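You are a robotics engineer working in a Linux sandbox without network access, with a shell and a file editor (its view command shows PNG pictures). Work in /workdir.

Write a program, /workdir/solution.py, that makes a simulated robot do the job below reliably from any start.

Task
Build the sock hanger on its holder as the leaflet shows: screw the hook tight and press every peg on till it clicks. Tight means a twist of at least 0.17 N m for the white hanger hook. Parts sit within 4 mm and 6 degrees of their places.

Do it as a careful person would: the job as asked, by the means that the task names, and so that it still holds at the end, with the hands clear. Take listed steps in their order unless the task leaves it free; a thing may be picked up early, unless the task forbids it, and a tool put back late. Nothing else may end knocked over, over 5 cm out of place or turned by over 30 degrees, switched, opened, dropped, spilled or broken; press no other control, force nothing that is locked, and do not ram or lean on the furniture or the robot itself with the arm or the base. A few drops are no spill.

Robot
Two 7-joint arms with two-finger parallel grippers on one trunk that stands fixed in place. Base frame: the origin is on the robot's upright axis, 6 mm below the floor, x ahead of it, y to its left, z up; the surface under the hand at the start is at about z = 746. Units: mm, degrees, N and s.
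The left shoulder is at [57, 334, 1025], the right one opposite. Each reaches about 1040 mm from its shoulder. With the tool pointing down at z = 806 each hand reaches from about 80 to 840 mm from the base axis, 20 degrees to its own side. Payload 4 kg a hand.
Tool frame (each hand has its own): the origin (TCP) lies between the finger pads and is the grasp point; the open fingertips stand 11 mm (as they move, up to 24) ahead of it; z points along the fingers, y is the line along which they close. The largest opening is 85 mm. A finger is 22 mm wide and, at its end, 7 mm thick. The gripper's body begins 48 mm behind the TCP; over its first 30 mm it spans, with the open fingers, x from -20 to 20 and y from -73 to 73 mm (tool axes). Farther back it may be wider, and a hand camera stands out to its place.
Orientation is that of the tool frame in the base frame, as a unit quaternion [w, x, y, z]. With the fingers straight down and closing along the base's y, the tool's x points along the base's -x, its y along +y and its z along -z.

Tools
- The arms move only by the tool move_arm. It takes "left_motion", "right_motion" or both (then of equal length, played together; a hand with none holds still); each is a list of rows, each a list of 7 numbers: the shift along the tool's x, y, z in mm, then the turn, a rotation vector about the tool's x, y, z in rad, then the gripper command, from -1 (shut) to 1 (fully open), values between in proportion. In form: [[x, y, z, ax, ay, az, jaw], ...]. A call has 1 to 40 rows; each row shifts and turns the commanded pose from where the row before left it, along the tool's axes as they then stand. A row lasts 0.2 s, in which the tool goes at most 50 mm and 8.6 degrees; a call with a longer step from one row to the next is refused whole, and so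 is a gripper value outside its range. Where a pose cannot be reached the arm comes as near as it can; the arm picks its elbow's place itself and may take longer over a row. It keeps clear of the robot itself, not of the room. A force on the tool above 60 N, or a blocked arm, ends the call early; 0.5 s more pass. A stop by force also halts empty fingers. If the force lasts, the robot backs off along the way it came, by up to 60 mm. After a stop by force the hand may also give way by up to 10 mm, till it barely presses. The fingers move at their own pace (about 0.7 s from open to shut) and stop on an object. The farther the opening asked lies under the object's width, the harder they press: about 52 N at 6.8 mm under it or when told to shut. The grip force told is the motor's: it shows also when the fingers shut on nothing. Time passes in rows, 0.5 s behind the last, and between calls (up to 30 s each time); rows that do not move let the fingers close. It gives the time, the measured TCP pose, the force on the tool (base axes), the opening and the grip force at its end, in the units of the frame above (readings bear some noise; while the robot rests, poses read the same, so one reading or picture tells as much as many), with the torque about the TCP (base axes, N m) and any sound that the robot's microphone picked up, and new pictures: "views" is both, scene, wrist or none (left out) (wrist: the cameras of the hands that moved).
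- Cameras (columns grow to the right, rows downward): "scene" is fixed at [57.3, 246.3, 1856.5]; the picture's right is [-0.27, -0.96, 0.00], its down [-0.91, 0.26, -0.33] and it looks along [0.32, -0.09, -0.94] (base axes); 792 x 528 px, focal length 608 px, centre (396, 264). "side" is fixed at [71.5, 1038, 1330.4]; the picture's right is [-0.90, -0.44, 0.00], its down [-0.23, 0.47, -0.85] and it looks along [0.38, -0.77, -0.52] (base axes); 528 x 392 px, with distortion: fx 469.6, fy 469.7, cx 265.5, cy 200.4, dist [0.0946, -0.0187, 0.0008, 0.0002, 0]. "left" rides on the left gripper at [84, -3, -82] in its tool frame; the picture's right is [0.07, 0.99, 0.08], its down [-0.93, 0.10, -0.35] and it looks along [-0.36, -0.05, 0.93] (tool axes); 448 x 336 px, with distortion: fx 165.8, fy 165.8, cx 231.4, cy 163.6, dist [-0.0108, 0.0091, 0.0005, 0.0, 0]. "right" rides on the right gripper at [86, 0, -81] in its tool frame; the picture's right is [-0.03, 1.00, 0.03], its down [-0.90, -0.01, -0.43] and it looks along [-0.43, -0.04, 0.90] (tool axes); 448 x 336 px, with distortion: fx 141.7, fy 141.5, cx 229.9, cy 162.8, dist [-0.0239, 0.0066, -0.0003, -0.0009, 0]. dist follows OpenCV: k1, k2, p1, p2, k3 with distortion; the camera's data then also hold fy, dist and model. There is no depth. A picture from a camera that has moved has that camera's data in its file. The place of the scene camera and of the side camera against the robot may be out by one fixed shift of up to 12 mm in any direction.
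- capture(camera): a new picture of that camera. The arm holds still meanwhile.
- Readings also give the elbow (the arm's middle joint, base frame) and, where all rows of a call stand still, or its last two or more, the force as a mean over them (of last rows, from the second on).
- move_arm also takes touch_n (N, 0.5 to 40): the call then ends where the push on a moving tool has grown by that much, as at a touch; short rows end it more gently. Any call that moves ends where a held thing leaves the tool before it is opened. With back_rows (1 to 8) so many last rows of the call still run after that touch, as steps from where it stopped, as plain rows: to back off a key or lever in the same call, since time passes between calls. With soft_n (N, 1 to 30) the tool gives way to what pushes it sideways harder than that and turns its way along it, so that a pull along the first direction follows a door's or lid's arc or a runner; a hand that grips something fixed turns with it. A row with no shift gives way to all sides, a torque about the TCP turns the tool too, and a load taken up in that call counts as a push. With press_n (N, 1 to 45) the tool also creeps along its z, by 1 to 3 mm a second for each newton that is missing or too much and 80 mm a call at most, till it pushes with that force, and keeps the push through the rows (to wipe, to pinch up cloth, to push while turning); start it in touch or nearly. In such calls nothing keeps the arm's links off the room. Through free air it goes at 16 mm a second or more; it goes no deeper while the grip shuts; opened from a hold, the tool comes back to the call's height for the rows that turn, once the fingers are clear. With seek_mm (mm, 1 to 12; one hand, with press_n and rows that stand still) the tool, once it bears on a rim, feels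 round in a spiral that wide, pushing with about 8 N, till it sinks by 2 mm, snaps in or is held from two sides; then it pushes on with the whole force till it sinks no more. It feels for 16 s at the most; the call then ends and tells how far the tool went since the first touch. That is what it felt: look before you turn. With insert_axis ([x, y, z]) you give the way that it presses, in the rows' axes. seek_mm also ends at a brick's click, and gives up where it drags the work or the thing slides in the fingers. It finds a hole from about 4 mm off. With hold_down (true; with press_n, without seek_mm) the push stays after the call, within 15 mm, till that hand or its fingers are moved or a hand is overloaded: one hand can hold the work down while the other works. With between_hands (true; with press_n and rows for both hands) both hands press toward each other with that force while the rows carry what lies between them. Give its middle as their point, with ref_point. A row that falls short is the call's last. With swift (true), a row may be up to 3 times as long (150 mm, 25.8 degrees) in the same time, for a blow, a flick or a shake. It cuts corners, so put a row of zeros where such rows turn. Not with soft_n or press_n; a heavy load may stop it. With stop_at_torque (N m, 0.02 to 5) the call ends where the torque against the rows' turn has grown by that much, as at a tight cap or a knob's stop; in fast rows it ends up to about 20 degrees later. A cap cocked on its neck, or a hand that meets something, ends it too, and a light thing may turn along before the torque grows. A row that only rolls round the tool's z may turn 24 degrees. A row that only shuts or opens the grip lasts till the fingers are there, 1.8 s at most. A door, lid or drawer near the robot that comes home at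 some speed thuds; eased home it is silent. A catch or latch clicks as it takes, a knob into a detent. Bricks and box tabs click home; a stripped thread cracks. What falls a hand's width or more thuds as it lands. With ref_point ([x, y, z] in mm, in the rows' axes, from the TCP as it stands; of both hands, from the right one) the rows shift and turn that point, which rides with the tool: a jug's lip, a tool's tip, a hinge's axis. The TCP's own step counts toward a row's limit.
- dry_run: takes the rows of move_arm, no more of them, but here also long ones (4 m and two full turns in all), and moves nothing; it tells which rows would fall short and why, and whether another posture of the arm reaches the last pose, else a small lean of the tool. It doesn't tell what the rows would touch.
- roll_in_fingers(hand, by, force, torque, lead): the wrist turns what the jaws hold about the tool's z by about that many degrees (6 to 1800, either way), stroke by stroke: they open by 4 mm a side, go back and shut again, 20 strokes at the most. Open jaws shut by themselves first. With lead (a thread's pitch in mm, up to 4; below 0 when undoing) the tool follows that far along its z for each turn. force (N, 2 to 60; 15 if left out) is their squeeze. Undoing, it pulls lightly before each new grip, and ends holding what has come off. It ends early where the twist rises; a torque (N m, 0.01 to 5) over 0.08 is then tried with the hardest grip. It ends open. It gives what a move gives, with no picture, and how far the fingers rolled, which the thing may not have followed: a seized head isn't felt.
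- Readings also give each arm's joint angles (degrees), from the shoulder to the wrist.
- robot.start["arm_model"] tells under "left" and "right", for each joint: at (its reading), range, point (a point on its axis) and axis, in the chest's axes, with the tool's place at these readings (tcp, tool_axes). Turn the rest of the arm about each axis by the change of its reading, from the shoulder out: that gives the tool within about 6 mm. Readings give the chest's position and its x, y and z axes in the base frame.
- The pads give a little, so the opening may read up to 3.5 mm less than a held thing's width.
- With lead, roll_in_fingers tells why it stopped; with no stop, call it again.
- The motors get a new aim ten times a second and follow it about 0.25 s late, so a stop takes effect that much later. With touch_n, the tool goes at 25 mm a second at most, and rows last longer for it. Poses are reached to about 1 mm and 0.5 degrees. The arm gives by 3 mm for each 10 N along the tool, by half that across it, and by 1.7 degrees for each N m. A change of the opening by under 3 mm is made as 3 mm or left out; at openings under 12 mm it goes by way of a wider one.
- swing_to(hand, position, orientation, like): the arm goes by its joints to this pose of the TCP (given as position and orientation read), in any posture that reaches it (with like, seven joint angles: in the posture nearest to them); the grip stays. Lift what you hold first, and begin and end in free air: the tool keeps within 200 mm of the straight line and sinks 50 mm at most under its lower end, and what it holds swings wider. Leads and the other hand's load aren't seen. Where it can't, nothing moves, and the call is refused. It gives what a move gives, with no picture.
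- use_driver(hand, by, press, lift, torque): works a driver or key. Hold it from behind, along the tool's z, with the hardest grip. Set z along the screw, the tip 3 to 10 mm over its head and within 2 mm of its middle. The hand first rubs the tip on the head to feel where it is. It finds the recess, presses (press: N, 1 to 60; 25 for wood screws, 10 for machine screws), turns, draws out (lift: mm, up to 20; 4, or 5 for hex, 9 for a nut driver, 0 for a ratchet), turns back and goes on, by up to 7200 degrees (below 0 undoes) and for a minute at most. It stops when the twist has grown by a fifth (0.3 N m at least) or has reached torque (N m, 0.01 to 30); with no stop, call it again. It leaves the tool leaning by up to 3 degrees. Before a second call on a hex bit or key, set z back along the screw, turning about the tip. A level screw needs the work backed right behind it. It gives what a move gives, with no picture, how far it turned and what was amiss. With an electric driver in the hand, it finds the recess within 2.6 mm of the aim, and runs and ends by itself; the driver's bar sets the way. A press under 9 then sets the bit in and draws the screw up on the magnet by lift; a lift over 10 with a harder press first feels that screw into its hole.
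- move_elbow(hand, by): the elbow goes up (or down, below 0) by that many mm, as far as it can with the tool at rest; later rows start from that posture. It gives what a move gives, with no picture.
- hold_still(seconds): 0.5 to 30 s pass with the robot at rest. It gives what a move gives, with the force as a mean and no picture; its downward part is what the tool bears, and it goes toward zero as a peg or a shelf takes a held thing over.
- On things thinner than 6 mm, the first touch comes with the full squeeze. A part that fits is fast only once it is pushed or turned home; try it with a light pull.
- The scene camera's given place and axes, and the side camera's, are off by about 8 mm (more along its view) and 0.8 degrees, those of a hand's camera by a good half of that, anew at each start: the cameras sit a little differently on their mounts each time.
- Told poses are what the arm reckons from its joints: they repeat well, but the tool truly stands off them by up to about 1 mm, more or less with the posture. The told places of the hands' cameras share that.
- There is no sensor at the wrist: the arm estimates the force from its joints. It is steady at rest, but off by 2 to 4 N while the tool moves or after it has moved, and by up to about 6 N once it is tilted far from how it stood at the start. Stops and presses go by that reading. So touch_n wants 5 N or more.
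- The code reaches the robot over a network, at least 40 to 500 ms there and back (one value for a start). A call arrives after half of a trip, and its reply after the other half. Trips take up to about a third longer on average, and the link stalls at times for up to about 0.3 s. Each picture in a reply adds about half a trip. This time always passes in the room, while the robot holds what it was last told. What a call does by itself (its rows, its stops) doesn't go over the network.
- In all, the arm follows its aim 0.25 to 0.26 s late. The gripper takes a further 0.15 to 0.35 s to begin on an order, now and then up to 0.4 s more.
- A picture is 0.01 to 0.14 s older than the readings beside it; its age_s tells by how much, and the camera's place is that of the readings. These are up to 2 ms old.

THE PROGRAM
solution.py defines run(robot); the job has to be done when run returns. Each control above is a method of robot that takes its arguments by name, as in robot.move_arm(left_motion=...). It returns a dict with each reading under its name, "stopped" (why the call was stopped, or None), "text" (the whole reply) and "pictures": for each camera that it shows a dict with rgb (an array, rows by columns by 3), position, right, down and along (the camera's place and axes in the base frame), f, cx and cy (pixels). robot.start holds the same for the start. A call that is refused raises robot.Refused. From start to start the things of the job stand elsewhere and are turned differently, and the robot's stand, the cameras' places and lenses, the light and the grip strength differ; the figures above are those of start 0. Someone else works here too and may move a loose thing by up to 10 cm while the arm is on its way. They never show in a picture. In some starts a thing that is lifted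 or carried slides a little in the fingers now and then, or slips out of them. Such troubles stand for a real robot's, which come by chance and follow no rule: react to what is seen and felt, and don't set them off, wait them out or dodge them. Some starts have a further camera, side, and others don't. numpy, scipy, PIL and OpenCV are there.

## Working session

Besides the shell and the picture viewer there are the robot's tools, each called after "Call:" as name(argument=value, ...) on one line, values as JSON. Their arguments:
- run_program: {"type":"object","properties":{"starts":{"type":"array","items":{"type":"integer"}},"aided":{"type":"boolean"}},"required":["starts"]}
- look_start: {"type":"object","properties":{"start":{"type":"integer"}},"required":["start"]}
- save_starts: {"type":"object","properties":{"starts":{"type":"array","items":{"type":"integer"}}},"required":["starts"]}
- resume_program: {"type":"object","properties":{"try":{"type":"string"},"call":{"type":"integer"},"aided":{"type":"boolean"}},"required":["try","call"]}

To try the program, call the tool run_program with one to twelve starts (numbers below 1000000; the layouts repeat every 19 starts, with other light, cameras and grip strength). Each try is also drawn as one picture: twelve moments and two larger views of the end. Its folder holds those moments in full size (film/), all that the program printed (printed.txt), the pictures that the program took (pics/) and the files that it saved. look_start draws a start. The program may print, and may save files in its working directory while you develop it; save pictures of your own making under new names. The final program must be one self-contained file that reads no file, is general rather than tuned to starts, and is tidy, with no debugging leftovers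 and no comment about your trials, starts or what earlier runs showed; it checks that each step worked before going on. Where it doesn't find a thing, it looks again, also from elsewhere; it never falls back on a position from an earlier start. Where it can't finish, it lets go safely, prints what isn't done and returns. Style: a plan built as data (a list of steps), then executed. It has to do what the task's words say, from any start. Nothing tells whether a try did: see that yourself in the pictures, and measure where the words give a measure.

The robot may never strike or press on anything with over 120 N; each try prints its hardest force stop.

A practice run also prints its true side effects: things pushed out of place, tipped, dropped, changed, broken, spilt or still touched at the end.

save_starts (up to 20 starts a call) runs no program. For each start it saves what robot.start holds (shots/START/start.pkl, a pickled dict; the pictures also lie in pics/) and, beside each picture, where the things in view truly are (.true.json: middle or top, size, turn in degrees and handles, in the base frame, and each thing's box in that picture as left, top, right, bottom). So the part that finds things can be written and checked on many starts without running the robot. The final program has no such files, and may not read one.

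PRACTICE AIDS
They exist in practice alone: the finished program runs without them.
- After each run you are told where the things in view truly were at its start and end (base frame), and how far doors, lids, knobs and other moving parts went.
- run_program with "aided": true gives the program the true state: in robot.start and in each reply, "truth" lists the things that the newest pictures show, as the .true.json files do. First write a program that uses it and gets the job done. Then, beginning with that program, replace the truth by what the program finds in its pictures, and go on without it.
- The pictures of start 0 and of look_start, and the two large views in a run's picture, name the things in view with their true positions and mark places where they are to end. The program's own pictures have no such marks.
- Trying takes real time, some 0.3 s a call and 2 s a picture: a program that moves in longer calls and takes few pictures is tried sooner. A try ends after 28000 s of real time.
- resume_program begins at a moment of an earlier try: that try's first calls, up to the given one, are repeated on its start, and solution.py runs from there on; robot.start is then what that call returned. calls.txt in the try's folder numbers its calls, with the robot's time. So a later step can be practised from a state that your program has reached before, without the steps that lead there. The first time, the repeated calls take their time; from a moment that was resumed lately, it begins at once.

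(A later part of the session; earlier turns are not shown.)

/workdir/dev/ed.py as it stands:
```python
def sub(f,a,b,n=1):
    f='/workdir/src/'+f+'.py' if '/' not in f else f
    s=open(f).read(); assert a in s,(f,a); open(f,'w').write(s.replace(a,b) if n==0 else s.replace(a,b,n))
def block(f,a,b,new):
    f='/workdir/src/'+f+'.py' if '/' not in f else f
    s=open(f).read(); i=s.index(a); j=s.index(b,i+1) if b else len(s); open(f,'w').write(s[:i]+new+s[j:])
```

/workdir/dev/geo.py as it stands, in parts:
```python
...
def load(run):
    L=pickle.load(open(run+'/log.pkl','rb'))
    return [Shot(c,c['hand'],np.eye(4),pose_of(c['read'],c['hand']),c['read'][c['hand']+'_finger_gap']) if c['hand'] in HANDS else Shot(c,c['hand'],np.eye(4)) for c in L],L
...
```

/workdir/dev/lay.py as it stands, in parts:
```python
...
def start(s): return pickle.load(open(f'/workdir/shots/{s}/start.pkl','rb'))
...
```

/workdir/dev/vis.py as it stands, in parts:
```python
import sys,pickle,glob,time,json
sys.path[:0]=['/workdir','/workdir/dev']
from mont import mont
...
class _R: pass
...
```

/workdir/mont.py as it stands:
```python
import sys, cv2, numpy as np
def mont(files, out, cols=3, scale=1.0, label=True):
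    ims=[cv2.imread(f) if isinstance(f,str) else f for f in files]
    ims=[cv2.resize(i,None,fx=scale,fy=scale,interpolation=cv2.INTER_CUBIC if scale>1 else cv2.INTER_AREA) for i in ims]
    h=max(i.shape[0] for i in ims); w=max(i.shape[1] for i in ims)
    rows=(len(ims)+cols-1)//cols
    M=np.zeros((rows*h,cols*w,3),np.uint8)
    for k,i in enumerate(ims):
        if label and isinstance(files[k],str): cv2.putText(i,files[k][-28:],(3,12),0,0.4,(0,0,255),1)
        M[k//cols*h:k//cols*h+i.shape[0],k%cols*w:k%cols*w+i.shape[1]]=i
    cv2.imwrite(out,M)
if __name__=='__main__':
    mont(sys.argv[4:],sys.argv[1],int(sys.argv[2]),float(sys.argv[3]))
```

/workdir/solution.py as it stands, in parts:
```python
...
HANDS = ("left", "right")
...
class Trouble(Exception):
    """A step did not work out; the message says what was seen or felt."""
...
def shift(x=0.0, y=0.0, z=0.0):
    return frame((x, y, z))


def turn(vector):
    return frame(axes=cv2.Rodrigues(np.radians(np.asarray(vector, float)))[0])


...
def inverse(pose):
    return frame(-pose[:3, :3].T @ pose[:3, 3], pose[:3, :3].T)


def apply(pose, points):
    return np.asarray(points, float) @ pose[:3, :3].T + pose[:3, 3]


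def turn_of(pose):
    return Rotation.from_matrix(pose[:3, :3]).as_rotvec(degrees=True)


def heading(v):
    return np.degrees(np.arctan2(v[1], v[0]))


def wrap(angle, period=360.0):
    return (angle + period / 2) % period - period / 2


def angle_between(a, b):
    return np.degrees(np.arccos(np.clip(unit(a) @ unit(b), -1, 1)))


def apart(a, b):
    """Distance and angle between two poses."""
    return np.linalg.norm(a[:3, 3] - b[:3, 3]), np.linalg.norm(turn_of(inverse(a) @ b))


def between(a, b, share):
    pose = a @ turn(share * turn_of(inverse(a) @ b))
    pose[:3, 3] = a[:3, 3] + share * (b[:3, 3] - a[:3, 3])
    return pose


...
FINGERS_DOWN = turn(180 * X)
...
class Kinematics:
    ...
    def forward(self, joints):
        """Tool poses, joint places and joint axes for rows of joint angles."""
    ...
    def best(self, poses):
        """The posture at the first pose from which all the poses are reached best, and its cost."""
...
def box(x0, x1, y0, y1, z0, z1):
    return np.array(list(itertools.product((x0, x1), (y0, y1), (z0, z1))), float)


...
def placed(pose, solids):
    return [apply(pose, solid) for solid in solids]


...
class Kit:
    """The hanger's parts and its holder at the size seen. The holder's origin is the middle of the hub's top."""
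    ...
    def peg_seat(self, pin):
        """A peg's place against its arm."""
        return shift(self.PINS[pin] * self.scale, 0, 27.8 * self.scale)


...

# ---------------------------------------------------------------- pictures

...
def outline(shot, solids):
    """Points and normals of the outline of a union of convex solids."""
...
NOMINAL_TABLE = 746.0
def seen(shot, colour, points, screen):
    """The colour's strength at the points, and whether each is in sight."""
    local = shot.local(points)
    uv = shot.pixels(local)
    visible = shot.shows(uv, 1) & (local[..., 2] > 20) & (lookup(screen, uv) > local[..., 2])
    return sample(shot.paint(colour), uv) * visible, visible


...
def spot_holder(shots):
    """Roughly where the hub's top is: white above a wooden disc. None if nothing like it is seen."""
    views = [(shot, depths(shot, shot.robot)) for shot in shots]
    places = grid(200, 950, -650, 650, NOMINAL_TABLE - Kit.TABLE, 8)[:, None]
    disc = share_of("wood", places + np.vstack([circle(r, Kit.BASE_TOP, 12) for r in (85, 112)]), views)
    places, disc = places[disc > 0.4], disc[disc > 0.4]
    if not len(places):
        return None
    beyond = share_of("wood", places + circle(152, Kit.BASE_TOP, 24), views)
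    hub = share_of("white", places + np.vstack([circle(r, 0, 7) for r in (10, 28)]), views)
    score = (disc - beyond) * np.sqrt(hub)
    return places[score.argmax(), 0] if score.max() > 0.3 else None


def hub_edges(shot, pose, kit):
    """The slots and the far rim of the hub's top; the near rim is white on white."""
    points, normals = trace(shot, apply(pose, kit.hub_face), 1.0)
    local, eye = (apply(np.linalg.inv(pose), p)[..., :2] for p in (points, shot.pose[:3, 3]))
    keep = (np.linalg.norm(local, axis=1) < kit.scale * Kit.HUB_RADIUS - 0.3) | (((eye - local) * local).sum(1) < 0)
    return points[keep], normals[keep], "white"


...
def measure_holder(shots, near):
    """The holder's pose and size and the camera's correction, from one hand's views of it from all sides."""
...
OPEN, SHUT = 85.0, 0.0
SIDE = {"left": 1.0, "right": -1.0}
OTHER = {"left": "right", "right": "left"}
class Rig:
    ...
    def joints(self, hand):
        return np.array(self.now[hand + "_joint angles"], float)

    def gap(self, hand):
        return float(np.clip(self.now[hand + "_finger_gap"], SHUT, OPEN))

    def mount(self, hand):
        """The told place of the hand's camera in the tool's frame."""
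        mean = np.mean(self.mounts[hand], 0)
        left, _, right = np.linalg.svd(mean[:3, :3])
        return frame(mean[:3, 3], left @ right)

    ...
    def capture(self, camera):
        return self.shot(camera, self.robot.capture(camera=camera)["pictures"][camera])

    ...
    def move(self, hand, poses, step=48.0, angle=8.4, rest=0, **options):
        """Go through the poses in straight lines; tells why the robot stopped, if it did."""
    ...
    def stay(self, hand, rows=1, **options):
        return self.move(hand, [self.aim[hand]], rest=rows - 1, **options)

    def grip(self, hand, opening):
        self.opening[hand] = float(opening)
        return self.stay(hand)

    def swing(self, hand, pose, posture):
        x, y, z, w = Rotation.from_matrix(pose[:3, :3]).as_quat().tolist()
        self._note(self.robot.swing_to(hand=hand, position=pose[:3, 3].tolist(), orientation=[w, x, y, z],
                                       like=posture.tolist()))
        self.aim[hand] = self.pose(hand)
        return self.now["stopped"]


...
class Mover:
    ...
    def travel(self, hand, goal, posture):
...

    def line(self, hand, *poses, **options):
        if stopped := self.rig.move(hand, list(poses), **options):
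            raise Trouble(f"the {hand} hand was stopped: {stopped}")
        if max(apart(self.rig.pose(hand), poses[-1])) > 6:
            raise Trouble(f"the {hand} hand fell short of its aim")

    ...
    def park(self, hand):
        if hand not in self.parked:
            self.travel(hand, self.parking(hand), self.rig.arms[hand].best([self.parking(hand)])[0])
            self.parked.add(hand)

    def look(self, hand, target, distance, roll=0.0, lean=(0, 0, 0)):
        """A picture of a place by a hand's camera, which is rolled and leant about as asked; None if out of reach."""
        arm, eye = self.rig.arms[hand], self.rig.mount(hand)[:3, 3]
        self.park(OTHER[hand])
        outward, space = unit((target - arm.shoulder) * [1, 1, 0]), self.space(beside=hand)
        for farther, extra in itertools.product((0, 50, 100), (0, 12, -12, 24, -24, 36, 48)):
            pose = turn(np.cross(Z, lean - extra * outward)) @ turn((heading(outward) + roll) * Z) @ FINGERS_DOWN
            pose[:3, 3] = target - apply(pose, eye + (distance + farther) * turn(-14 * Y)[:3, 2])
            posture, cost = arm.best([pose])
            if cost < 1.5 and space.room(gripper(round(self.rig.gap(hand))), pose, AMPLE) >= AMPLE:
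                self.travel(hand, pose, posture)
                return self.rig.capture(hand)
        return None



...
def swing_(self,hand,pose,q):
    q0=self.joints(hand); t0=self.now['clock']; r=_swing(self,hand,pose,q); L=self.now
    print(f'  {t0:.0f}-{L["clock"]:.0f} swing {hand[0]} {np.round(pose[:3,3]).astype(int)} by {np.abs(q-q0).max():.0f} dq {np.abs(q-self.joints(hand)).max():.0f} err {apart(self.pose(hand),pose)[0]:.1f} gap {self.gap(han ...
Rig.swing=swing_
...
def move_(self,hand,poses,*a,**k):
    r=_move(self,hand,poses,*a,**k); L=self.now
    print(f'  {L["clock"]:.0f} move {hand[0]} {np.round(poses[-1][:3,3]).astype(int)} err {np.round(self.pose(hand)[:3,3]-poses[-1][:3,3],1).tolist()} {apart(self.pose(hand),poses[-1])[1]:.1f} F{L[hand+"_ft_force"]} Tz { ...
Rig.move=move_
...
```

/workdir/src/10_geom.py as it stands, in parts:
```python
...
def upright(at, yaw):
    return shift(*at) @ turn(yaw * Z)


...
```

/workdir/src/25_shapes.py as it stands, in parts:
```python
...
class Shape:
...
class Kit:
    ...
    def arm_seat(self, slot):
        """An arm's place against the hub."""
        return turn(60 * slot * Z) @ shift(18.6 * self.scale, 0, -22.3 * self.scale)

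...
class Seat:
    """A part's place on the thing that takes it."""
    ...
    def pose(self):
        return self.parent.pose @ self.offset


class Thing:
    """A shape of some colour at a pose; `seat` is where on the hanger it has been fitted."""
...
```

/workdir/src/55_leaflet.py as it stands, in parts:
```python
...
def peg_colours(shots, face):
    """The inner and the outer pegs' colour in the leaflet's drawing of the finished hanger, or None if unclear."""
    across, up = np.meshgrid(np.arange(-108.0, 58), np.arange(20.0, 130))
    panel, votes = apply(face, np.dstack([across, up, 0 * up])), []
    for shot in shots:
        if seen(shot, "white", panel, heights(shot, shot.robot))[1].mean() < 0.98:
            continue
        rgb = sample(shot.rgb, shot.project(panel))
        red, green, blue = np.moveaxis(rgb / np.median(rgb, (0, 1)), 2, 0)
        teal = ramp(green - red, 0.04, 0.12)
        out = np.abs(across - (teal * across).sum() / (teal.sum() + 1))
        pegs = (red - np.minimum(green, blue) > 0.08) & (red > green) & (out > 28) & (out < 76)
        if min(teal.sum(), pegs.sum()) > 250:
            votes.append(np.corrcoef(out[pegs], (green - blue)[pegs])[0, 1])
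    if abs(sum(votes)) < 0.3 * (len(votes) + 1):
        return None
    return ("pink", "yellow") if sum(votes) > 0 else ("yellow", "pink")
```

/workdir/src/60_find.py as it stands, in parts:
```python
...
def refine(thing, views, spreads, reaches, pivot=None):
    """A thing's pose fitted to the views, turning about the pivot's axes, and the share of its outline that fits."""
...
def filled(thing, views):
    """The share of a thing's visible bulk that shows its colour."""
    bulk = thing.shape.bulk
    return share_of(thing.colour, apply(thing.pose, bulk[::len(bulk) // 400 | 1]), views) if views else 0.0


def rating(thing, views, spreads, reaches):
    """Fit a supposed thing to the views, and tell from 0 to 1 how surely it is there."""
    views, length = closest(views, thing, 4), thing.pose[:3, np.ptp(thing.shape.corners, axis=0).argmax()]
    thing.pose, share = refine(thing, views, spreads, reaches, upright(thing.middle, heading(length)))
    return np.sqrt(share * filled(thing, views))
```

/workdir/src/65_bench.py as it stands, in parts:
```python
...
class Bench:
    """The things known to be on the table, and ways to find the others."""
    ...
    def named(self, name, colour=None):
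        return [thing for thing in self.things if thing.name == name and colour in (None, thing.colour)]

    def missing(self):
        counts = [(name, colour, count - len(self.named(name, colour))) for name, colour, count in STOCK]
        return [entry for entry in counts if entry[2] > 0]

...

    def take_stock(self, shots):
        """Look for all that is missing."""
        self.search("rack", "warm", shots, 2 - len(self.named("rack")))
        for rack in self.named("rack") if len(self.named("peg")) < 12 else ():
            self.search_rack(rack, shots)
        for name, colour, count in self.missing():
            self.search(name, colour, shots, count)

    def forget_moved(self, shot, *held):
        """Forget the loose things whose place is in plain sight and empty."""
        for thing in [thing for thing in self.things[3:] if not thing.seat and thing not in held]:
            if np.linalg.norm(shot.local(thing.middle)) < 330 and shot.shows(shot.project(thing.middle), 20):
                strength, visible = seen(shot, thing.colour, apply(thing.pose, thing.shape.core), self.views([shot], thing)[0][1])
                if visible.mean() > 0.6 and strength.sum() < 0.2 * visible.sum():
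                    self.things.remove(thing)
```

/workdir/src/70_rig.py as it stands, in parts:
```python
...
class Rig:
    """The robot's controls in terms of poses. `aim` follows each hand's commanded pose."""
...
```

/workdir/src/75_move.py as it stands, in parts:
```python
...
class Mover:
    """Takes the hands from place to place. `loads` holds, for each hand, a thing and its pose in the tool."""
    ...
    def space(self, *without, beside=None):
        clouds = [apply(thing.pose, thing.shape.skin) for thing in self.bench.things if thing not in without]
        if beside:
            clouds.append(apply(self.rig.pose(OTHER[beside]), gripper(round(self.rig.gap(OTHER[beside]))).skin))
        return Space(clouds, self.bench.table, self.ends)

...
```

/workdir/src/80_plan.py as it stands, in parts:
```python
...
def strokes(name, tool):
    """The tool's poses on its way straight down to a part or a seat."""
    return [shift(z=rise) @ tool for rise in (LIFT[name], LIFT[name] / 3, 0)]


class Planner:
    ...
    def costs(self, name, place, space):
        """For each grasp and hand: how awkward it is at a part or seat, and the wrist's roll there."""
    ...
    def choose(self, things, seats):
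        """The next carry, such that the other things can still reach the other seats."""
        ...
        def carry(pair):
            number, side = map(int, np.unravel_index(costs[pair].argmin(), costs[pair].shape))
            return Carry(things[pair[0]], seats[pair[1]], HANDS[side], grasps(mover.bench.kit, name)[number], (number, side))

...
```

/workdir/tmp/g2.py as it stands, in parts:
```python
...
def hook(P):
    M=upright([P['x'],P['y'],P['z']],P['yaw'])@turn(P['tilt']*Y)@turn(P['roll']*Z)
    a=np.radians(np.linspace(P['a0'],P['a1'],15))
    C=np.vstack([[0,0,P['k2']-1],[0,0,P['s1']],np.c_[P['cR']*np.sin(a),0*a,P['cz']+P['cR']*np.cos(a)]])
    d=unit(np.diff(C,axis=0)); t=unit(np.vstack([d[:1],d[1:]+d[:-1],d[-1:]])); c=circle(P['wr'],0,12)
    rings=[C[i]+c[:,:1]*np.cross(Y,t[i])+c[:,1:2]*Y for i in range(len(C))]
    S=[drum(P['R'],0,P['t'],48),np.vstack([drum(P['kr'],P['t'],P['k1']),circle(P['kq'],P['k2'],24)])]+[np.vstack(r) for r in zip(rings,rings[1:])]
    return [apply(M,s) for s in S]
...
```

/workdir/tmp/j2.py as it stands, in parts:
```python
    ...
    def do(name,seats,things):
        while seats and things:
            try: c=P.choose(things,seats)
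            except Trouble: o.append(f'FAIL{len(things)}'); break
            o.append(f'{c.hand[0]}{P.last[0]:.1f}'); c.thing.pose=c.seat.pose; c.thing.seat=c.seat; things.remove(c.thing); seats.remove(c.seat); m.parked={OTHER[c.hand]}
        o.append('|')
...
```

```bash
cd /workdir && cat > tmp/j3.py <<'E'
exec(open('dev/vis.py').read())
from lay import start
L=pickle.load(open('tmp/lay1.pkl','rb'))[17]
r=_R(); r.start=start(17); rig=Rig(r)
find_leaflet=lambda *a:(Thing('leaflet',Shape(L['card'][0],1,10),'white',L['card'][1]),None)
b=Bench(L['hub'],L['sc'],[]); k=b.kit; h=Thing('hook',k.hook,'plastic',L['hook'])
b.things+=[Thing('peg',k.peg,'pink',p) for p in L['pegs']]+[h]+[Thing('arm',k.arm,'teal',b.hub.pose@k.arm_seat(i)) for i in range(6)]
m=Mover(rig,b); P=Planner(m); print(h.pose,m.ends,[p[:2,3].round().tolist() for p in L['pegs']]); print(P.costs('hook',h,m.space(h))[0].T)
print(np.min([P.costs('hook',Seat(b.hub,upright((0,0,8.5),y)),m.space())[0] for y in range(0,360,20)],0).T)
E
python tmp/j3.py
```

```text
[[   0.01   -0.98   -0.17  340.52]
 [  -0.07   -0.17    0.98 -148.98]
 [  -1.      0.     -0.07  783.91]
 [   0.      0.      0.      1.  ]] (np.float64(-551.7185122223657), np.float64(798.2814877776343)) [[595.0, 403.0], [543.0, -253.0], [567.0, -300.0], [668.0, 389.0], [697.0, 345.0], [566.0, -182.0], [639.0, 433.0], [654.0, 316.0], [590.0, -229.0]]
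[[ 31.58  29.66  32.61  32.96 133.47 133.66  35.16  34.35  34.53  35.41  36.79 100.   100.   100.   100.    31.58  29.66  27.58  28.22 133.44 135.99  38.53  34.35
   34.53  35.41  36.78 100.   100.   100.   100.  ]
 [ 31.58  29.6   32.39  31.71  33.47  34.12  35.73 134.07 134.28 134.47 134.65 100.   100.   100.   100.    31.58  29.6   27.36  27.13  33.44  36.44  39.1  134.07
  134.28 134.47 134.65 100.   100.   100.   100.  ]]
[[0.9  0.69 0.5  0.33 0.19 0.09 0.02 0.   0.02 0.09 0.19 0.33 0.5  0.69 0.9  0.9  0.69 0.5  0.33 0.19 0.09 0.02 0.   0.02 0.09 0.19 0.33 0.5  0.69 0.9 ]
 [0.9  0.69 0.5  0.33 0.19 0.09 0.02 0.   0.02 0.09 0.19 0.33 0.5  0.69 0.9  0.9  0.69 0.5  0.33 0.19 0.09 0.02 0.   0.02 0.09 0.19 0.33 0.5  0.69 0.9 ]]
```

```bash
cd /workdir && cat > src/85_work.py <<'E'


# ---------------------------------------------------------------- taking, fitting and screwing

ABOVE = {"arm": 30.0, "hook": 15.0, "peg": 14.0}
TWIST = 0.28


class Fitter:
    """The hands' work on one part at a time."""

    def __init__(self, mover):
        self.mover, self.rig, self.bench = mover, mover.rig, mover.bench

    def confirm(self, thing, hand):
        """Measure a loose thing from just above it."""
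        shot, before = self.rig.capture(hand), thing.pose
        views = self.bench.views([shot], thing)
        sureness = rating(thing, views, LYING, [6, 4, 2.5, 1.5])
        swapped = Thing(thing.name, thing.shape, thing.colour, upright(thing.middle, 180) @ shift(*-thing.middle) @ thing.pose)
        if thing.name == "arm" and (other := rating(swapped, views, LYING, [6, 4, 2.5, 1.5])) > sureness:
            thing.pose, sureness = swapped.pose, other
        if sureness < 0.5:
            self.bench.things.remove(thing)
        self.bench.forget_moved(shot, thing)
        if self.bench.missing() or max(apart(before, thing.pose)) > 12:
            raise Trouble(f"the {thing.name} or a thing near it is not where it was seen")

    def pick(self, carry):
        rig, mover, thing, hand = self.rig, self.mover, carry.thing, carry.hand
        mover.park(OTHER[hand])
        rig.grip(hand, carry.grasp.width + PLAY)
        tool = thing.pose @ carry.grasp.pose
        mover.approach(hand, shift(z=HOVER) @ tool, tool)
        self.confirm(thing, hand)
        tool = thing.pose @ carry.grasp.pose
        mover.line(hand, shift(z=HOVER - 12) @ tool, tool, step=5, rest=1, touch_n=9)
        rig.grip(hand, SHUT)
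        if abs(rig.gap(hand) - carry.grasp.width) > 2.5:
            raise Trouble(f"the fingers shut to {rig.gap(hand):.1f} mm, which is not the {thing.name}'s width")
        mover.loads[hand] = thing, inverse(rig.pose(hand)) @ thing.pose
        mover.line(hand, shift(z=25) @ tool, step=7)
        mover.line(hand, shift(z=LIFT[thing.name]) @ tool, step=30)

    def sight_load(self, hand):
        """Measure how the part sits in the fingers; gives the picture."""
        shot, (thing, held) = self.rig.capture(hand), self.mover.loads[hand]
        thing.pose = shot.tool @ held
        views = self.bench.views([shot], thing)
        thing.pose, share = refine(thing, views, [1.5, 1.5, 0.2, 0.3, 2, 0.5], [8, 5, 3, 2, 1.5], shot.tool @ shift(z=17))
        if self.rig.gap(hand) < 4 or min(share, filled(thing, views)) < 0.35:
            raise Trouble(f"the {thing.name} is not seen in the fingers")
        self.mover.loads[hand] = thing, inverse(shot.tool) @ thing.pose
        return shot

    def sight_seat(self, seat, shot):
        """Where a seat lies as this picture has it."""
        bench, parent = self.bench, seat.parent
        views, reaches = bench.views([shot], parent), [5, 3, 2, 1.5]

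        def place(values):
            return bench.hub.pose @ upright([*values[:2], 0], values[2]) @ inverse(bench.hub.pose) @ parent.pose

        def features(shot, pose):
            if parent is bench.hub:
                return [hub_edges(shot, pose, bench.kit)]
            return [(*outline(shot, placed(pose, parent.shape.solids)), parent.colour)]

        values, share = adjust(features, place, [1, 1, 1], views, reaches)
        return place(values) @ seat.offset if share > 0.45 else seat.pose

    def load_pose(self, hand):
        return self.rig.pose(hand) @ self.mover.loads[hand][1]

    def tool_for(self, hand, pose):
        """The tool's pose that puts its load at a pose."""
        return pose @ inverse(self.mover.loads[hand][1])

    def bring(self, carry):
        """Take the part to just over its seat; a peg's body has to pass beside the arm."""
        hand, name, seat = carry.hand, carry.thing.name, carry.seat.pose
        self.mover.approach(hand, *strokes(name, self.tool_for(hand, seat)))
        if name == "peg":
            self.sight_load(hand)
            self.mover.line(hand, *(self.tool_for(hand, seat @ shift(0, -4, rise)) for rise in (90, 24)), step=12)
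        self.mover.line(hand, self.tool_for(hand, seat @ shift(z=ABOVE[name])), step=10, rest=2)

    def seek(self, hand):
        """Feel round for the opening, pressing lightly downward."""
        self.rig.stay(hand, 5, press_n=10, seek_mm=4, insert_axis=(-self.rig.aim[hand][2, :3]).tolist())

    def lower(self, carry, seat):
        """Let the part down into its seat; tells whether it is home."""
        rig, hand, name = self.rig, carry.hand, carry.thing.name

        def rise():
            return (self.load_pose(hand) - seat)[2, 3]

        rig.sounds.clear()
        rig.move(hand, [self.tool_for(hand, seat @ shift(z=z)) for z in (ABOVE[name] - 2, -3)], step=2, touch_n=6)
        if rise() > {"arm": 2, "hook": 4, "peg": 5}[name]:
            self.seek(hand)
        if name == "peg":
            rig.move(hand, [shift(z=-rise() - 4) @ rig.aim[hand]], step=0.6, touch_n=10)
            return any("snap" in sound or "click" in sound for sound in rig.sounds)
        return rise() < {"arm": 2, "hook": 4}[name]

    def fit(self, carry):
        hand, thing = carry.hand, carry.thing
        self.bring(carry)
        for _ in range(3):
            seat = self.sight_seat(carry.seat, self.sight_load(hand))
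            if self.lower(carry, seat):
                break
            self.mover.line(hand, shift(z=ABOVE[thing.name] - (self.load_pose(hand) - seat)[2, 3]) @ self.rig.aim[hand], step=4)
            self.mover.line(hand, self.tool_for(hand, seat @ shift(z=ABOVE[thing.name])), rest=2)
        else:
            raise Trouble(f"the {thing.name} does not go home")
        self.let_go(hand)
        thing.pose = seat
        self.check(thing, carry.seat, [self.rig.capture(hand)])

    def let_go(self, hand):
        self.mover.loads.pop(hand, None)
        self.rig.grip(hand, min(self.rig.gap(hand) + PLAY, OPEN))
        self.mover.line(hand, shift(z=HOVER) @ self.rig.aim[hand], step=15, rest=1)

    def check(self, thing, seat, shots):
        """See that a part sits in its seat."""
        thing.seat = None
        if rating(thing, self.bench.views(shots, thing), [1, 1, 1, 1, 1, 1], [5, 3, 2, 1.5]) < 0.45:
            self.bench.things.remove(thing)
            raise Trouble(f"the {thing.name} is not seen in its seat")
        off, askew = apart(thing.pose, seat.pose)
        if off > 4 or askew > (20 if thing.name == "hook" else 6):
            raise Trouble(f"the {thing.name} sits {off:.1f} mm and {askew:.0f} degrees off its seat")
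        thing.seat = seat
        if thing.name == "arm":
            thing.pose = seat.pose

    def screw(self, hook):
        """Turn the hook home by half turns, slowly toward the end, so that the hub does not turn along."""
        rig, mover, hub = self.rig, self.mover, self.bench.hub.pose
        top = shift(z=(Kit.RING_HEIGHT + Kit.RING_RADIUS) * self.bench.kit.scale + 11) @ FINGERS_DOWN
        rise, yaw = (hook.seat.pose - hub)[2, 3], heading(hook.pose[:3, 0])

        def tool(angle, height):
            return upright(hub[:3, 3] + height * Z, angle) @ top

        def start(hand):
            """The cost of a hand's work, and the tool's yaw at which its wrist is not rolled."""
            posture, cost = min((rig.arms[hand].best([tool(angle, HOVER), tool(angle, 0)]) + (angle,) for angle in (0, 90)),
                                key=lambda option: option[1])[:2]
            posture[6] = 0
            return cost + 0.4 * (hand in mover.parked), heading(rig.arms[hand].forward(posture[None])[0][0, :3, 0]), hand

        _, level, hand = min(map(start, HANDS))
        mover.park(OTHER[hand])
        rig.grip(hand, 30)
        yaw = level + 35 + wrap(yaw - level - 35, 180)
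        mover.approach(hand, tool(yaw, rise + 35), tool(yaw, rise))
        turned, gently = 0, False
        while turned < 1800:
            mover.line(hand, tool(yaw, rise), step=5, rest=2, touch_n=9)
            idle = rig.twist(hand)
            rig.grip(hand, SHUT)
            if abs(rig.gap(hand) - 2 * Kit.WIRE * self.bench.kit.scale) > 2.5:
                raise Trouble("the fingers did not find the hook")
            if gently:
                for angle in np.arange(1.0, 40):
                    rig.move(hand, [tool(yaw - angle, rise - 1)], rest=2)
                    if stopped := rig.twist(hand) - idle > TWIST + 0.08:
                        break
            else:
                path = [tool(angle, rise - 1 - (yaw - angle) / 120) for angle in np.linspace(yaw, level - 90, 4)]
                stopped = rig.move(hand, path, angle=6 if turned < 400 else 1.5, stop_at_torque=0.3 if turned < 400 else 0.18)
                rig.stay(hand, 3)
            twist, angle = rig.twist(hand), wrap(yaw - 120 - heading(rig.pose(hand)[:3, 0])) + 120
            rig.grip(hand, 30)
            yaw, rise, turned = yaw - angle, max(rise - angle / 120, 0), turned + max(angle, 40)
            hook.pose = upright(hub[:3, 3] + rise * Z, heading(hook.pose[:3, 0]) - angle)
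            twist -= rig.twist(hand)
            mover.line(hand, tool(yaw, rise + 35))
            if stopped and twist > TWIST and rise < 3:
                return
            gently = bool(stopped)
            again = level + 35 + wrap(yaw - level - 35, 180)
            mover.line(hand, tool((yaw + again) / 2, rise + 35), tool(again, rise + 35))
            yaw = again
        raise Trouble("the hook does not come tight")
E
cat > src/90_job.py <<'E'


# ---------------------------------------------------------------- the job

class Job:
    """The steps of the work. Each may be called again after trouble."""

    def __init__(self, robot):
        self.rig = Rig(robot)
        self.shots = [self.rig.shot(camera, picture) for camera, picture in robot.start["pictures"].items()]
        self.bench = self.mover = self.planner = self.fitter = self.colours = self.carry = None
        self.holders, self.seats, self.attempt = [], {}, 0

    def find_holder(self):
        rig = self.rig
        if self.attempt:
            for hand in HANDS:
                aside = upright([330 + 60 * self.attempt, 330 * SIDE[hand], NOMINAL_TABLE + 420], 0) @ FINGERS_DOWN
                rig.swing(hand, aside, rig.arms[hand].best([aside])[0])
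            self.shots = [rig.capture(shot.name) for shot in self.shots]
        self.bench = Bench(shift(*spot_holder(self.shots)), 1.0, self.shots)
        unknown = Shape([box(-280, 300, -600, 600, 0, 5)], grain=20)
        self.bench.things.append(Thing("all that may stand about", unknown, "white", self.bench.hub.pose))
        self.mover, self.shots = Mover(rig, self.bench), []

    def survey(self, hand):
        """Look at the leaflet, at the holder from all sides, which also trues the camera, and at the hand's side of the table."""
        rig, bench, look = self.rig, self.bench, self.mover.look
        hub, side, way = bench.hub.pose[:3, 3], SIDE[hand], -np.copysign(1, rig.joints(hand)[6])
        home = heading(rig.arms[hand].shoulder - hub) + 12 * self.attempt
        shots = look(hand, apply(bench.face, [-40 * side, 140, 0]), 290, 150 * way, -35 * bench.leaflet.pose[:3, 0])
        round_hub = [shot for roll, bearing, lean in [(135, 70, 22), (45, 25, 22), (-45, -25, 22), (-135, -70, 22), (-70, 0, 0)]
                     for shot in look(hand, hub, 220, roll * way, lean * turn((home + bearing) * Z)[:3, 0])]
        pose, scale, fix, share = measure_holder(round_hub, hub)
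        if share < 0.75:
            raise Trouble("the holder's outline does not fit the pictures")
        rig.fix[hand], bench.hub.pose = fix, pose
        self.holders.append((pose, scale))
        for shot in shots + round_hub:
            shot.pose = shot.told @ fix
        self.shots += shots + round_hub + self.look_over(hand)

    def look_over(self, hand):
        places = [(-60, 230), (150, 230), (150, 430), (-60, 430)]
        return [shot for x, y in places for shot in
                self.mover.look(hand, self.bench.hub.pose[:3, 3] + [x, SIDE[hand] * y, -80], 330, 50 * wrap(self.attempt, 3))]

    def read_leaflet(self):
        if self.attempt:
            self.shots += self.mover.look(HANDS[self.attempt % 2], apply(self.bench.face, [0, 100, 0]), 230, 90,
                                          -35 * self.bench.leaflet.pose[:3, 0])
        poses, scales = zip(*self.holders)
        self.bench = Bench(between(poses[0], poses[-1], 0.5), np.mean(scales), self.shots)
        self.colours = peg_colours(self.shots, self.bench.face)
        self.bench.take_stock(self.shots)
        self.mover.bench = self.bench
        self.planner, self.fitter = Planner(self.mover), Fitter(self.mover)
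        hub, kit = self.bench.hub, self.bench.kit
        self.seats["teal"] = [Seat(hub, kit.arm_seat(slot)) for slot in range(6)]
        self.seats["plastic"] = [Seat(hub, upright(8.5 * kit.scale * Z, yaw)) for yaw in range(0, 360, 20)]

    def find_parts(self):
        shots = []
        for hand in sorted(HANDS, key=self.mover.parked.__contains__):
            if self.bench.missing():
                self.rig.grip(hand, OPEN)
                shots += self.look_over(hand)
                self.bench.take_stock(shots)
        if self.bench.missing():
            raise Trouble("not found: " + ", ".join(f"{count} {name}" for name, _, count in self.bench.missing()))

    def fit(self, name, colour):
        self.find_parts()
        things = self.bench.named(name, colour)
        free = [seat for seat in self.seats[colour] if all(thing.seat is not seat for thing in things)]
        self.carry = self.planner.choose([thing for thing in things if not thing.seat], free)
        self.fitter.pick(self.carry)
        self.fitter.fit(self.carry)
        self.carry = None

    def fit_peg(self, pin):
        self.fit("peg", self.colours[pin])

    def screw_hook(self):
        self.fitter.screw(self.bench.named("hook")[0])

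    def measure_arms(self):
        """The hub has some play on the holder, so screwing may have turned it."""
        bench, hand = self.bench, min(HANDS, key=self.mover.parked.__contains__)
        self.rig.grip(hand, OPEN)
        shots = [shot for roll in (60, -60) for shot in self.mover.look(hand, bench.hub.pose[:3, 3], 270, roll)]
        arms = bench.named("arm")
        solids = [solid for arm in arms for solid in placed(arm.seat.offset, arm.shape.solids)]
        values, share = adjust(lambda shot, pose: [(*outline(shot, placed(pose, solids)), "teal")],
                               lambda values: bench.hub.pose @ upright(values[:3], values[3]), [0.5, 0.5, 0.1, 3],
                               bench.views(shots, *arms), [8, 5, 3, 2, 1.5])
        if share < 0.5:
            raise Trouble("the arms are not seen in their places")
        bench.hub.pose = bench.hub.pose @ upright(values[:3], values[3])
        for arm in arms:
            arm.pose = arm.seat.pose
        for pin, colour in enumerate(self.colours):
            self.seats[colour] = [Seat(arm, bench.kit.peg_seat(pin)) for arm in arms]

    def withdraw(self):
        for hand in HANDS:
            self.mover.park(hand)

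    def recover(self):
        """After trouble: let go of what is held and bring the hand clear."""
        carry, self.carry = self.carry, None
        if carry:
            self.planner.failures.update([(carry.thing, carry.choice), (carry.seat, carry.choice)])
            if carry.hand in self.mover.loads and carry.thing in self.bench.things:
                self.bench.things.remove(carry.thing)
            self.fitter.let_go(carry.hand)


Step = namedtuple("Step", "what do arguments", defaults=[()])
ATTEMPTS = 3

PLAN = [
    Step("find the holder", Job.find_holder),
    *(Step(f"look round with the {hand} hand", Job.survey, (hand,)) for hand in HANDS),
    Step("read the leaflet", Job.read_leaflet),
    Step("find all parts", Job.find_parts),
    *(Step(f"fit arm {number + 1}", Job.fit, ("arm", "teal")) for number in range(6)),
    Step("set the hook on the hub", Job.fit, ("hook", "plastic")),
    Step("screw the hook tight", Job.screw_hook),
    Step("measure the arms", Job.measure_arms),
    *(Step(f"press on {ring} peg {number + 1}", Job.fit_peg, (pin,))
      for pin, ring in enumerate(("inner", "outer")) for number in range(6)),
    Step("take the hands away", Job.withdraw),
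]


def run(robot):
    job = Job(robot)
    for number, step in enumerate(PLAN):
        for job.attempt in range(ATTEMPTS):
            try:
                print("STEP", step.what)
                step.do(job, *step.arguments)
                break
            except (Trouble, robot.Refused) as trouble:
                print(f"TROUBLE {step.what}: {trouble}")
                job.recover()
        else:
            print("Not done: " + "; ".join(step.what for step in PLAN[number:]))
            job.withdraw()
            return
E
python - <<'E'
import sys; sys.path.insert(0,'/workdir/dev')
from ed import *
sub('50_holder',' None if nothing like it is seen."""','"""')
sub('50_holder','''    places, disc = places[disc > 0.4], disc[disc > 0.4]
    if not len(places):
        return None
''','''    likely = disc >= min(0.4, disc.max())
    places, disc = places[likely], disc[likely]
''')
sub('50_holder','''    return places[score.argmax(), 0] if score.max() > 0.3 else None''','''    if score.max() < 0.3:
        raise Trouble("the holder is not in sight")
    return places[score.argmax(), 0]''')
sub('55_leaflet',', or None if unclear.','.'); sub('55_leaflet','''(len(votes) + 1):
        return None''','''(len(votes) + 1):
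        raise Trouble("the pegs' colours are not clear on the leaflet")''')
sub('75_move','"""A picture of a place by a hand\'s camera, which is rolled and leant about as asked; None if out of reach."""','"""A list of one picture of a place, the camera being rolled and leant about as asked; empty if out of reach."""')
sub('75_move','''                return self.rig.capture(hand)
        return None''','''                return [self.rig.capture(hand)]
        return []''')
sub('75_move','    def line(','''    def approach(self, hand, *poses):
        """Travel to the first pose, in a posture that suits the others too."""
        self.travel(hand, poses[0], self.rig.arms[hand].best(poses)[0])

    def line(''')
sub('70_rig','    def mount(','''    def twist(self, hand):
        return self.now[hand + "_ft_torque"][2]

    def mount(''')
E
cat > dev/rec.py <<'E'


import pickle, sys, time, traceback
_out=sys.stdout
sys.stdout=open('out.txt','w',buffering=1)
LOG=[]; TRUTH=[]
def r1(v): return np.round(v,1).tolist()
def six(a,b): d=inverse(a)@b; return r1(np.r_[d[:3,3],turn_of(d)])
_note=Rig._note
def capture_(self,camera):
    r=self.robot.capture(camera=camera); TRUTH[:]=r.get('truth') or []
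    return self.shot(camera,r['pictures'][camera])
Rig.capture=capture_
def terr(th):
    c=[t for t in TRUTH if th.name in t['name']]
    if not c: return ''
    t=min(c,key=lambda t:np.linalg.norm(t['centre']-th.middle)); return f"true{r1(th.pose[:3,:3].T@(t['centre']-th.middle))} {wrap(t['yaw']-heading(th.pose[:3,0])):.0f} t{t.get('tilt','')}"
_shot=Rig.shot
def shot_(self,camera,picture):
    J=getattr(self,'job',None)
    c=dict(picture); c.update(hand=camera,tag=sys._getframe(2).f_code.co_name,fix=self.fix[camera],truth=list(TRUTH),read={k:v for k,v in self.now.items() if k not in('pictures','text')})
    if J and J.fitter: c.update(things=[(t.name,t.colour,t.pose,t.seat is not None) for t in J.bench.things],scale=J.bench.kit.scale,loads={h:(J.bench.things.index(l[0]),l[1]) for h,l in J.mover.loads.items() if l[0] in J.bench.things})
    with open('log.pks','ab') as f: pickle.dump(c,f)
    print(f'  pic {len(LOG)} {c["tag"]}'); LOG.append(0)
    return _shot(self,camera,picture)
Rig.shot=shot_
_swing=Rig.swing
def swing_(self,hand,pose,q):
    q0=self.joints(hand); t0=self.now['clock']; r=_swing(self,hand,pose,q); L=self.now
    print(f'  {t0:.0f}-{L["clock"]:.0f} swing {hand[0]} {np.round(pose[:3,3]).astype(int)} by {np.abs(q-q0).max():.0f} dq {np.abs(q-self.joints(hand)).max():.0f} err {apart(self.pose(hand),pose)[0]:.1f} gap {self.gap(hand)}',np.round(q).astype(int).tolist(),r or '',*[l for l in L['text'].split('\n') if l.startswith('heard')]); return r
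Rig.swing=swing_
_move=Rig.move
def move_(self,hand,poses,*a,**k):
    r=_move(self,hand,poses,*a,**k); L=self.now
    print(f'  {L["clock"]:.0f} move {hand[0]} {np.round(poses[-1][:3,3]).astype(int)} err {r1(self.pose(hand)[:3,3]-poses[-1][:3,3])} {apart(self.pose(hand),poses[-1])[1]:.1f} F{L[hand+"_ft_force"]} Tz {L[hand+"_ft_torque"][2]} gap {self.gap(hand)}',*[f'{x}={y}' for x,y in k.items() if x not in('step','rest','angle','insert_axis')],(r or '')[:44],*[l for l in L['text'].split('\n') if l.startswith('heard')]); return r
Rig.move=move_
_adjust=adjust; ADJ=[]
def adjust(*a,**k):
    v,q=_adjust(*a,**k); ADJ.append((v,q)); return v,q
def watch(cls,name,tell):
    f=getattr(cls,name)
    def g(self,*a,**k):
        ADJ.clear(); r=None
        try:
            r=f(self,*a,**k); return r
        finally:
            try: print(' >',name,tell(self,r,*a),*[f'{r1(v)} q{q:.2f}' for v,q in ADJ[:2] if name not in('take_stock','choose')])
            except Exception as e: print(' >',name,'?',repr(e))
    setattr(cls,name,g)
watch(Fitter,'confirm',lambda s,r,t,h:terr(t))
watch(Fitter,'sight_load',lambda s,r,h:terr(s.mover.loads[h][0]))
watch(Fitter,'sight_seat',lambda s,r,seat,shot:six(seat.pose,r))
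watch(Fitter,'lower',lambda s,r,c,seat:f'{r} {six(seat,s.load_pose(c.hand))}')
watch(Fitter,'check',lambda s,r,t,seat,shots:f'{six(seat.pose,t.pose)} {terr(t)}')
watch(Planner,'choose',lambda s,r,*a:f'{r.hand} {r.choice} {r1(s.last[0])} at {r1(r.thing.middle)} to {r1(r.seat.pose[:3,3])} tilt {angle_between((r.seat.pose@r.grasp.pose)[:3,2],-Z):.0f} w {r.grasp.width:.0f}')
watch(Bench,'take_stock',lambda s,r,*a:s.missing())
_init=Job.__init__
def init_(self,robot): _init(self,robot); self.rig.job=self; globals()['JOB']=self
Job.__init__=init_
_run=run
def run(robot):
    try: _run(robot)
    except Exception: print('CRASH',traceback.format_exc()[-900:].replace('\n',' | '))
    for l in open('out.txt'):
        if l[:4] in('TROU','Not ','CRAS'): _out.write(l[:900 if l[0]=='C' else 130].rstrip()+'\n')
E
cat > b.sh <<'E'
cd /workdir; cat src/*.py dev/rec.py $1 > solution.py; python -c "import ast;ast.parse(open('/workdir/solution.py').read())"
E
sh b.sh
```

```text
(no output)
```

Call:
run_program(starts=[0,5], aided=true)

```text
start 0: the program ran to its end; ended at 852 s after 469 calls; force stops 0; side effects: none; picture: runs/015_start0/film.png
truly, at the start (base frame, mm): teal hanger arm middle [283.0, 176.0, 757.0], turned -99.0 degrees; teal hanger arm middle [337.0, 344.0, 757.0], turned 180.0 degrees; teal hanger arm middle [392.0, 396.0, 757.0], turned 3.0 degrees; teal hanger arm middle [648.0, 334.0, 757.0], turned 7.0 degrees; teal hanger arm middle [611.0, 246.0, 757.0], turned -25.0 degrees; teal hanger arm middle [609.0, 445.0, 757.0], turned 62.0 degrees; white hanger hook middle [327.0, 585.0, 778.0], turned 58.0 degrees; yellow sock peg middle [653.0, -97.0, 794.0], turned -119.0 degrees; yellow sock peg middle [399.0, -66.0,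 794.0], turned -101.0 degrees; yellow sock peg middle [337.0, -108.0, 794.0], turned -101.0 degrees; yellow sock peg middle [379.0, -170.0, 794.0], turned -101.0 degrees; yellow sock peg middle [628.0, -144.0, 794.0], turned -119.0 degrees; yellow sock peg middle [347.0, -56.0, 794.0], turned -101.0 degrees; pink sock peg middle [607.0, -72.0, 794.0], turned -119.0 degrees; pink sock peg middle [389.0, -118.0, 794.0], turned -101.0 degrees; pink sock peg middle [581.0, -119.0, 794.0], turned -119.0 degrees
truly, at the end (base frame, mm): teal hanger arm middle [376.0, 124.0, 850.0], turned -157.0 degrees; teal hanger arm middle [385.0, 209.0, 850.0], turned 143.0 degrees; teal hanger arm middle [523.0, 109.0, 850.0], turned -37.0 degrees; teal hanger arm middle [532.0, 194.0, 850.0], turned 23.0 degrees; teal hanger arm middle [445.0, 74.0, 850.0], turned -97.0 degrees; teal hanger arm middle [463.0, 244.0, 850.0], turned 83.0 degrees; white hanger hook middle [454.0, 159.0, 918.0], turned 110.0 degrees; yellow sock peg middle [653.0, -97.0, 794.0], turned -119.0 degrees; yellow sock peg middle [399.0, -66.0, 794.0], turned -101.0 degrees; yellow sock peg middle [337.0, -108.0, 794.0], turned -101.0 degrees; yellow sock peg middle [379.0, -170.0, 794.0], turned -101.0 degrees; yellow sock peg middle [628.0, -144.0, 794.0], turned -119.0 degrees; yellow sock peg middle [347.0, -56.0, 794.0], turned -101.0 degrees; pink sock peg middle [607.0, -72.0, 794.0], turned -119.0 degrees; pink sock peg middle [389.0, -118.0, 794.0], turned -101.0 degrees; pink sock peg middle [581.0, -119.0, 794.0], turned -119.0 degrees
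TROUBLE find all parts: not found: 1 hook
TROUBLE fit arm 2: the arm or a thing near it is not where it was seen
TROUBLE fit arm 2: the arm or a thing near it is not where it was seen
TROUBLE set the hook on the hub: the hook is not seen in the fingers
TROUBLE screw the hook tight: the left hand fell short of its aim
TROUBLE screw the hook tight: the left hand fell short of its aim
TROUBLE screw the hook tight: the left hand fell short of its aim
Not done: screw the hook tight; measure the arms; press on inner peg 1; press on inner peg 2; press on inner peg 3; press on inner

start 5: the program ran to its end; ended at 664 s after 361 calls; force stops 0; side effects: none; picture: runs/015_start5/film.png
truly, at the start (base frame, mm): teal hanger arm middle [352.0, 130.0, 747.0], turned -12.0 degrees; teal hanger arm middle [421.0, 81.0, 747.0], turned 6.0 degrees; teal hanger arm middle [429.0, 249.0, 747.0], turned 79.0 degrees; teal hanger arm middle [365.0, 246.0, 747.0], turned 76.0 degrees; teal hanger arm middle [527.0, 98.0, 747.0], turned 60.0 degrees; teal hanger arm middle [469.0, 222.0, 747.0], turned -92.0 degrees; white hanger hook middle [535.0, 288.0, 768.0], turned -56.0 degrees; yellow sock peg middle [456.0, -374.0, 783.0], turned -87.0 degrees; yellow sock peg middle [341.0, -340.0, 783.0], turned -96.0 degrees; yellow sock peg middle [454.0, -324.0, 783.0], turned -87.0 degrees; yellow sock peg middle [336.0, -390.0, 783.0], turned -96.0 degrees; yellow sock peg middle [409.0, -427.0, 783.0], turned -87.0 degrees; yellow sock peg middle [331.0, -440.0, 783.0], turned -96.0 degrees; pink sock peg middle [403.0, -327.0, 783.0], turned -87.0 degrees; pink sock peg middle [286.0, -385.0, 783.0], turned -96.0 degrees; pink sock peg middle [406.0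, -377.0, 783.0], turned -87.0 degrees
truly, at the end (base frame, mm): teal hanger arm middle [418.0, -160.0, 836.0], turned -96.0 degrees; teal hanger arm middle [493.0, -128.0, 836.0], turned -36.0 degrees; teal hanger arm middle [437.0, 2.0, 836.0], turned 84.0 degrees; teal hanger arm middle [502.0, -47.0, 836.0], turned 24.0 degrees; teal hanger arm middle [363.0, -30.0, 836.0], turned 144.0 degrees; teal hanger arm middle [353.0, -111.0, 836.0], turned -156.0 degrees; white hanger hook middle [428.0, -79.0, 900.0], turned -82.0 degrees; yellow sock peg middle [456.0, -374.0, 783.0], turned -87.0 degrees; yellow sock peg middle [341.0, -340.0, 783.0], turned -96.0 degrees; yellow sock peg middle [454.0, -324.0, 783.0], turned -87.0 degrees; yellow sock peg middle [336.0, -390.0, 783.0], turned -96.0 degrees; yellow sock peg middle [409.0, -427.0, 783.0], turned -87.0 degrees; yellow sock peg middle [331.0, -440.0, 783.0], turned -96.0 degrees; pink sock peg middle [403.0, -327.0, 783.0], turned -87.0 degrees; pink sock peg middle [286.0, -385.0, 783.0], turned -96.0 degrees; pink sock peg middle [406.0, -377.0, 783.0], turned -87.0 degrees
TROUBLE screw the hook tight: the left hand fell short of its aim
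TROUBLE screw the hook tight: the left hand fell short of its aim
TROUBLE screw the hook tight: the left hand fell short of its aim
Not done: screw the hook tight; measure the arms; press on inner peg 1; press on inner peg 2; press on inner peg 3; press on inner
```

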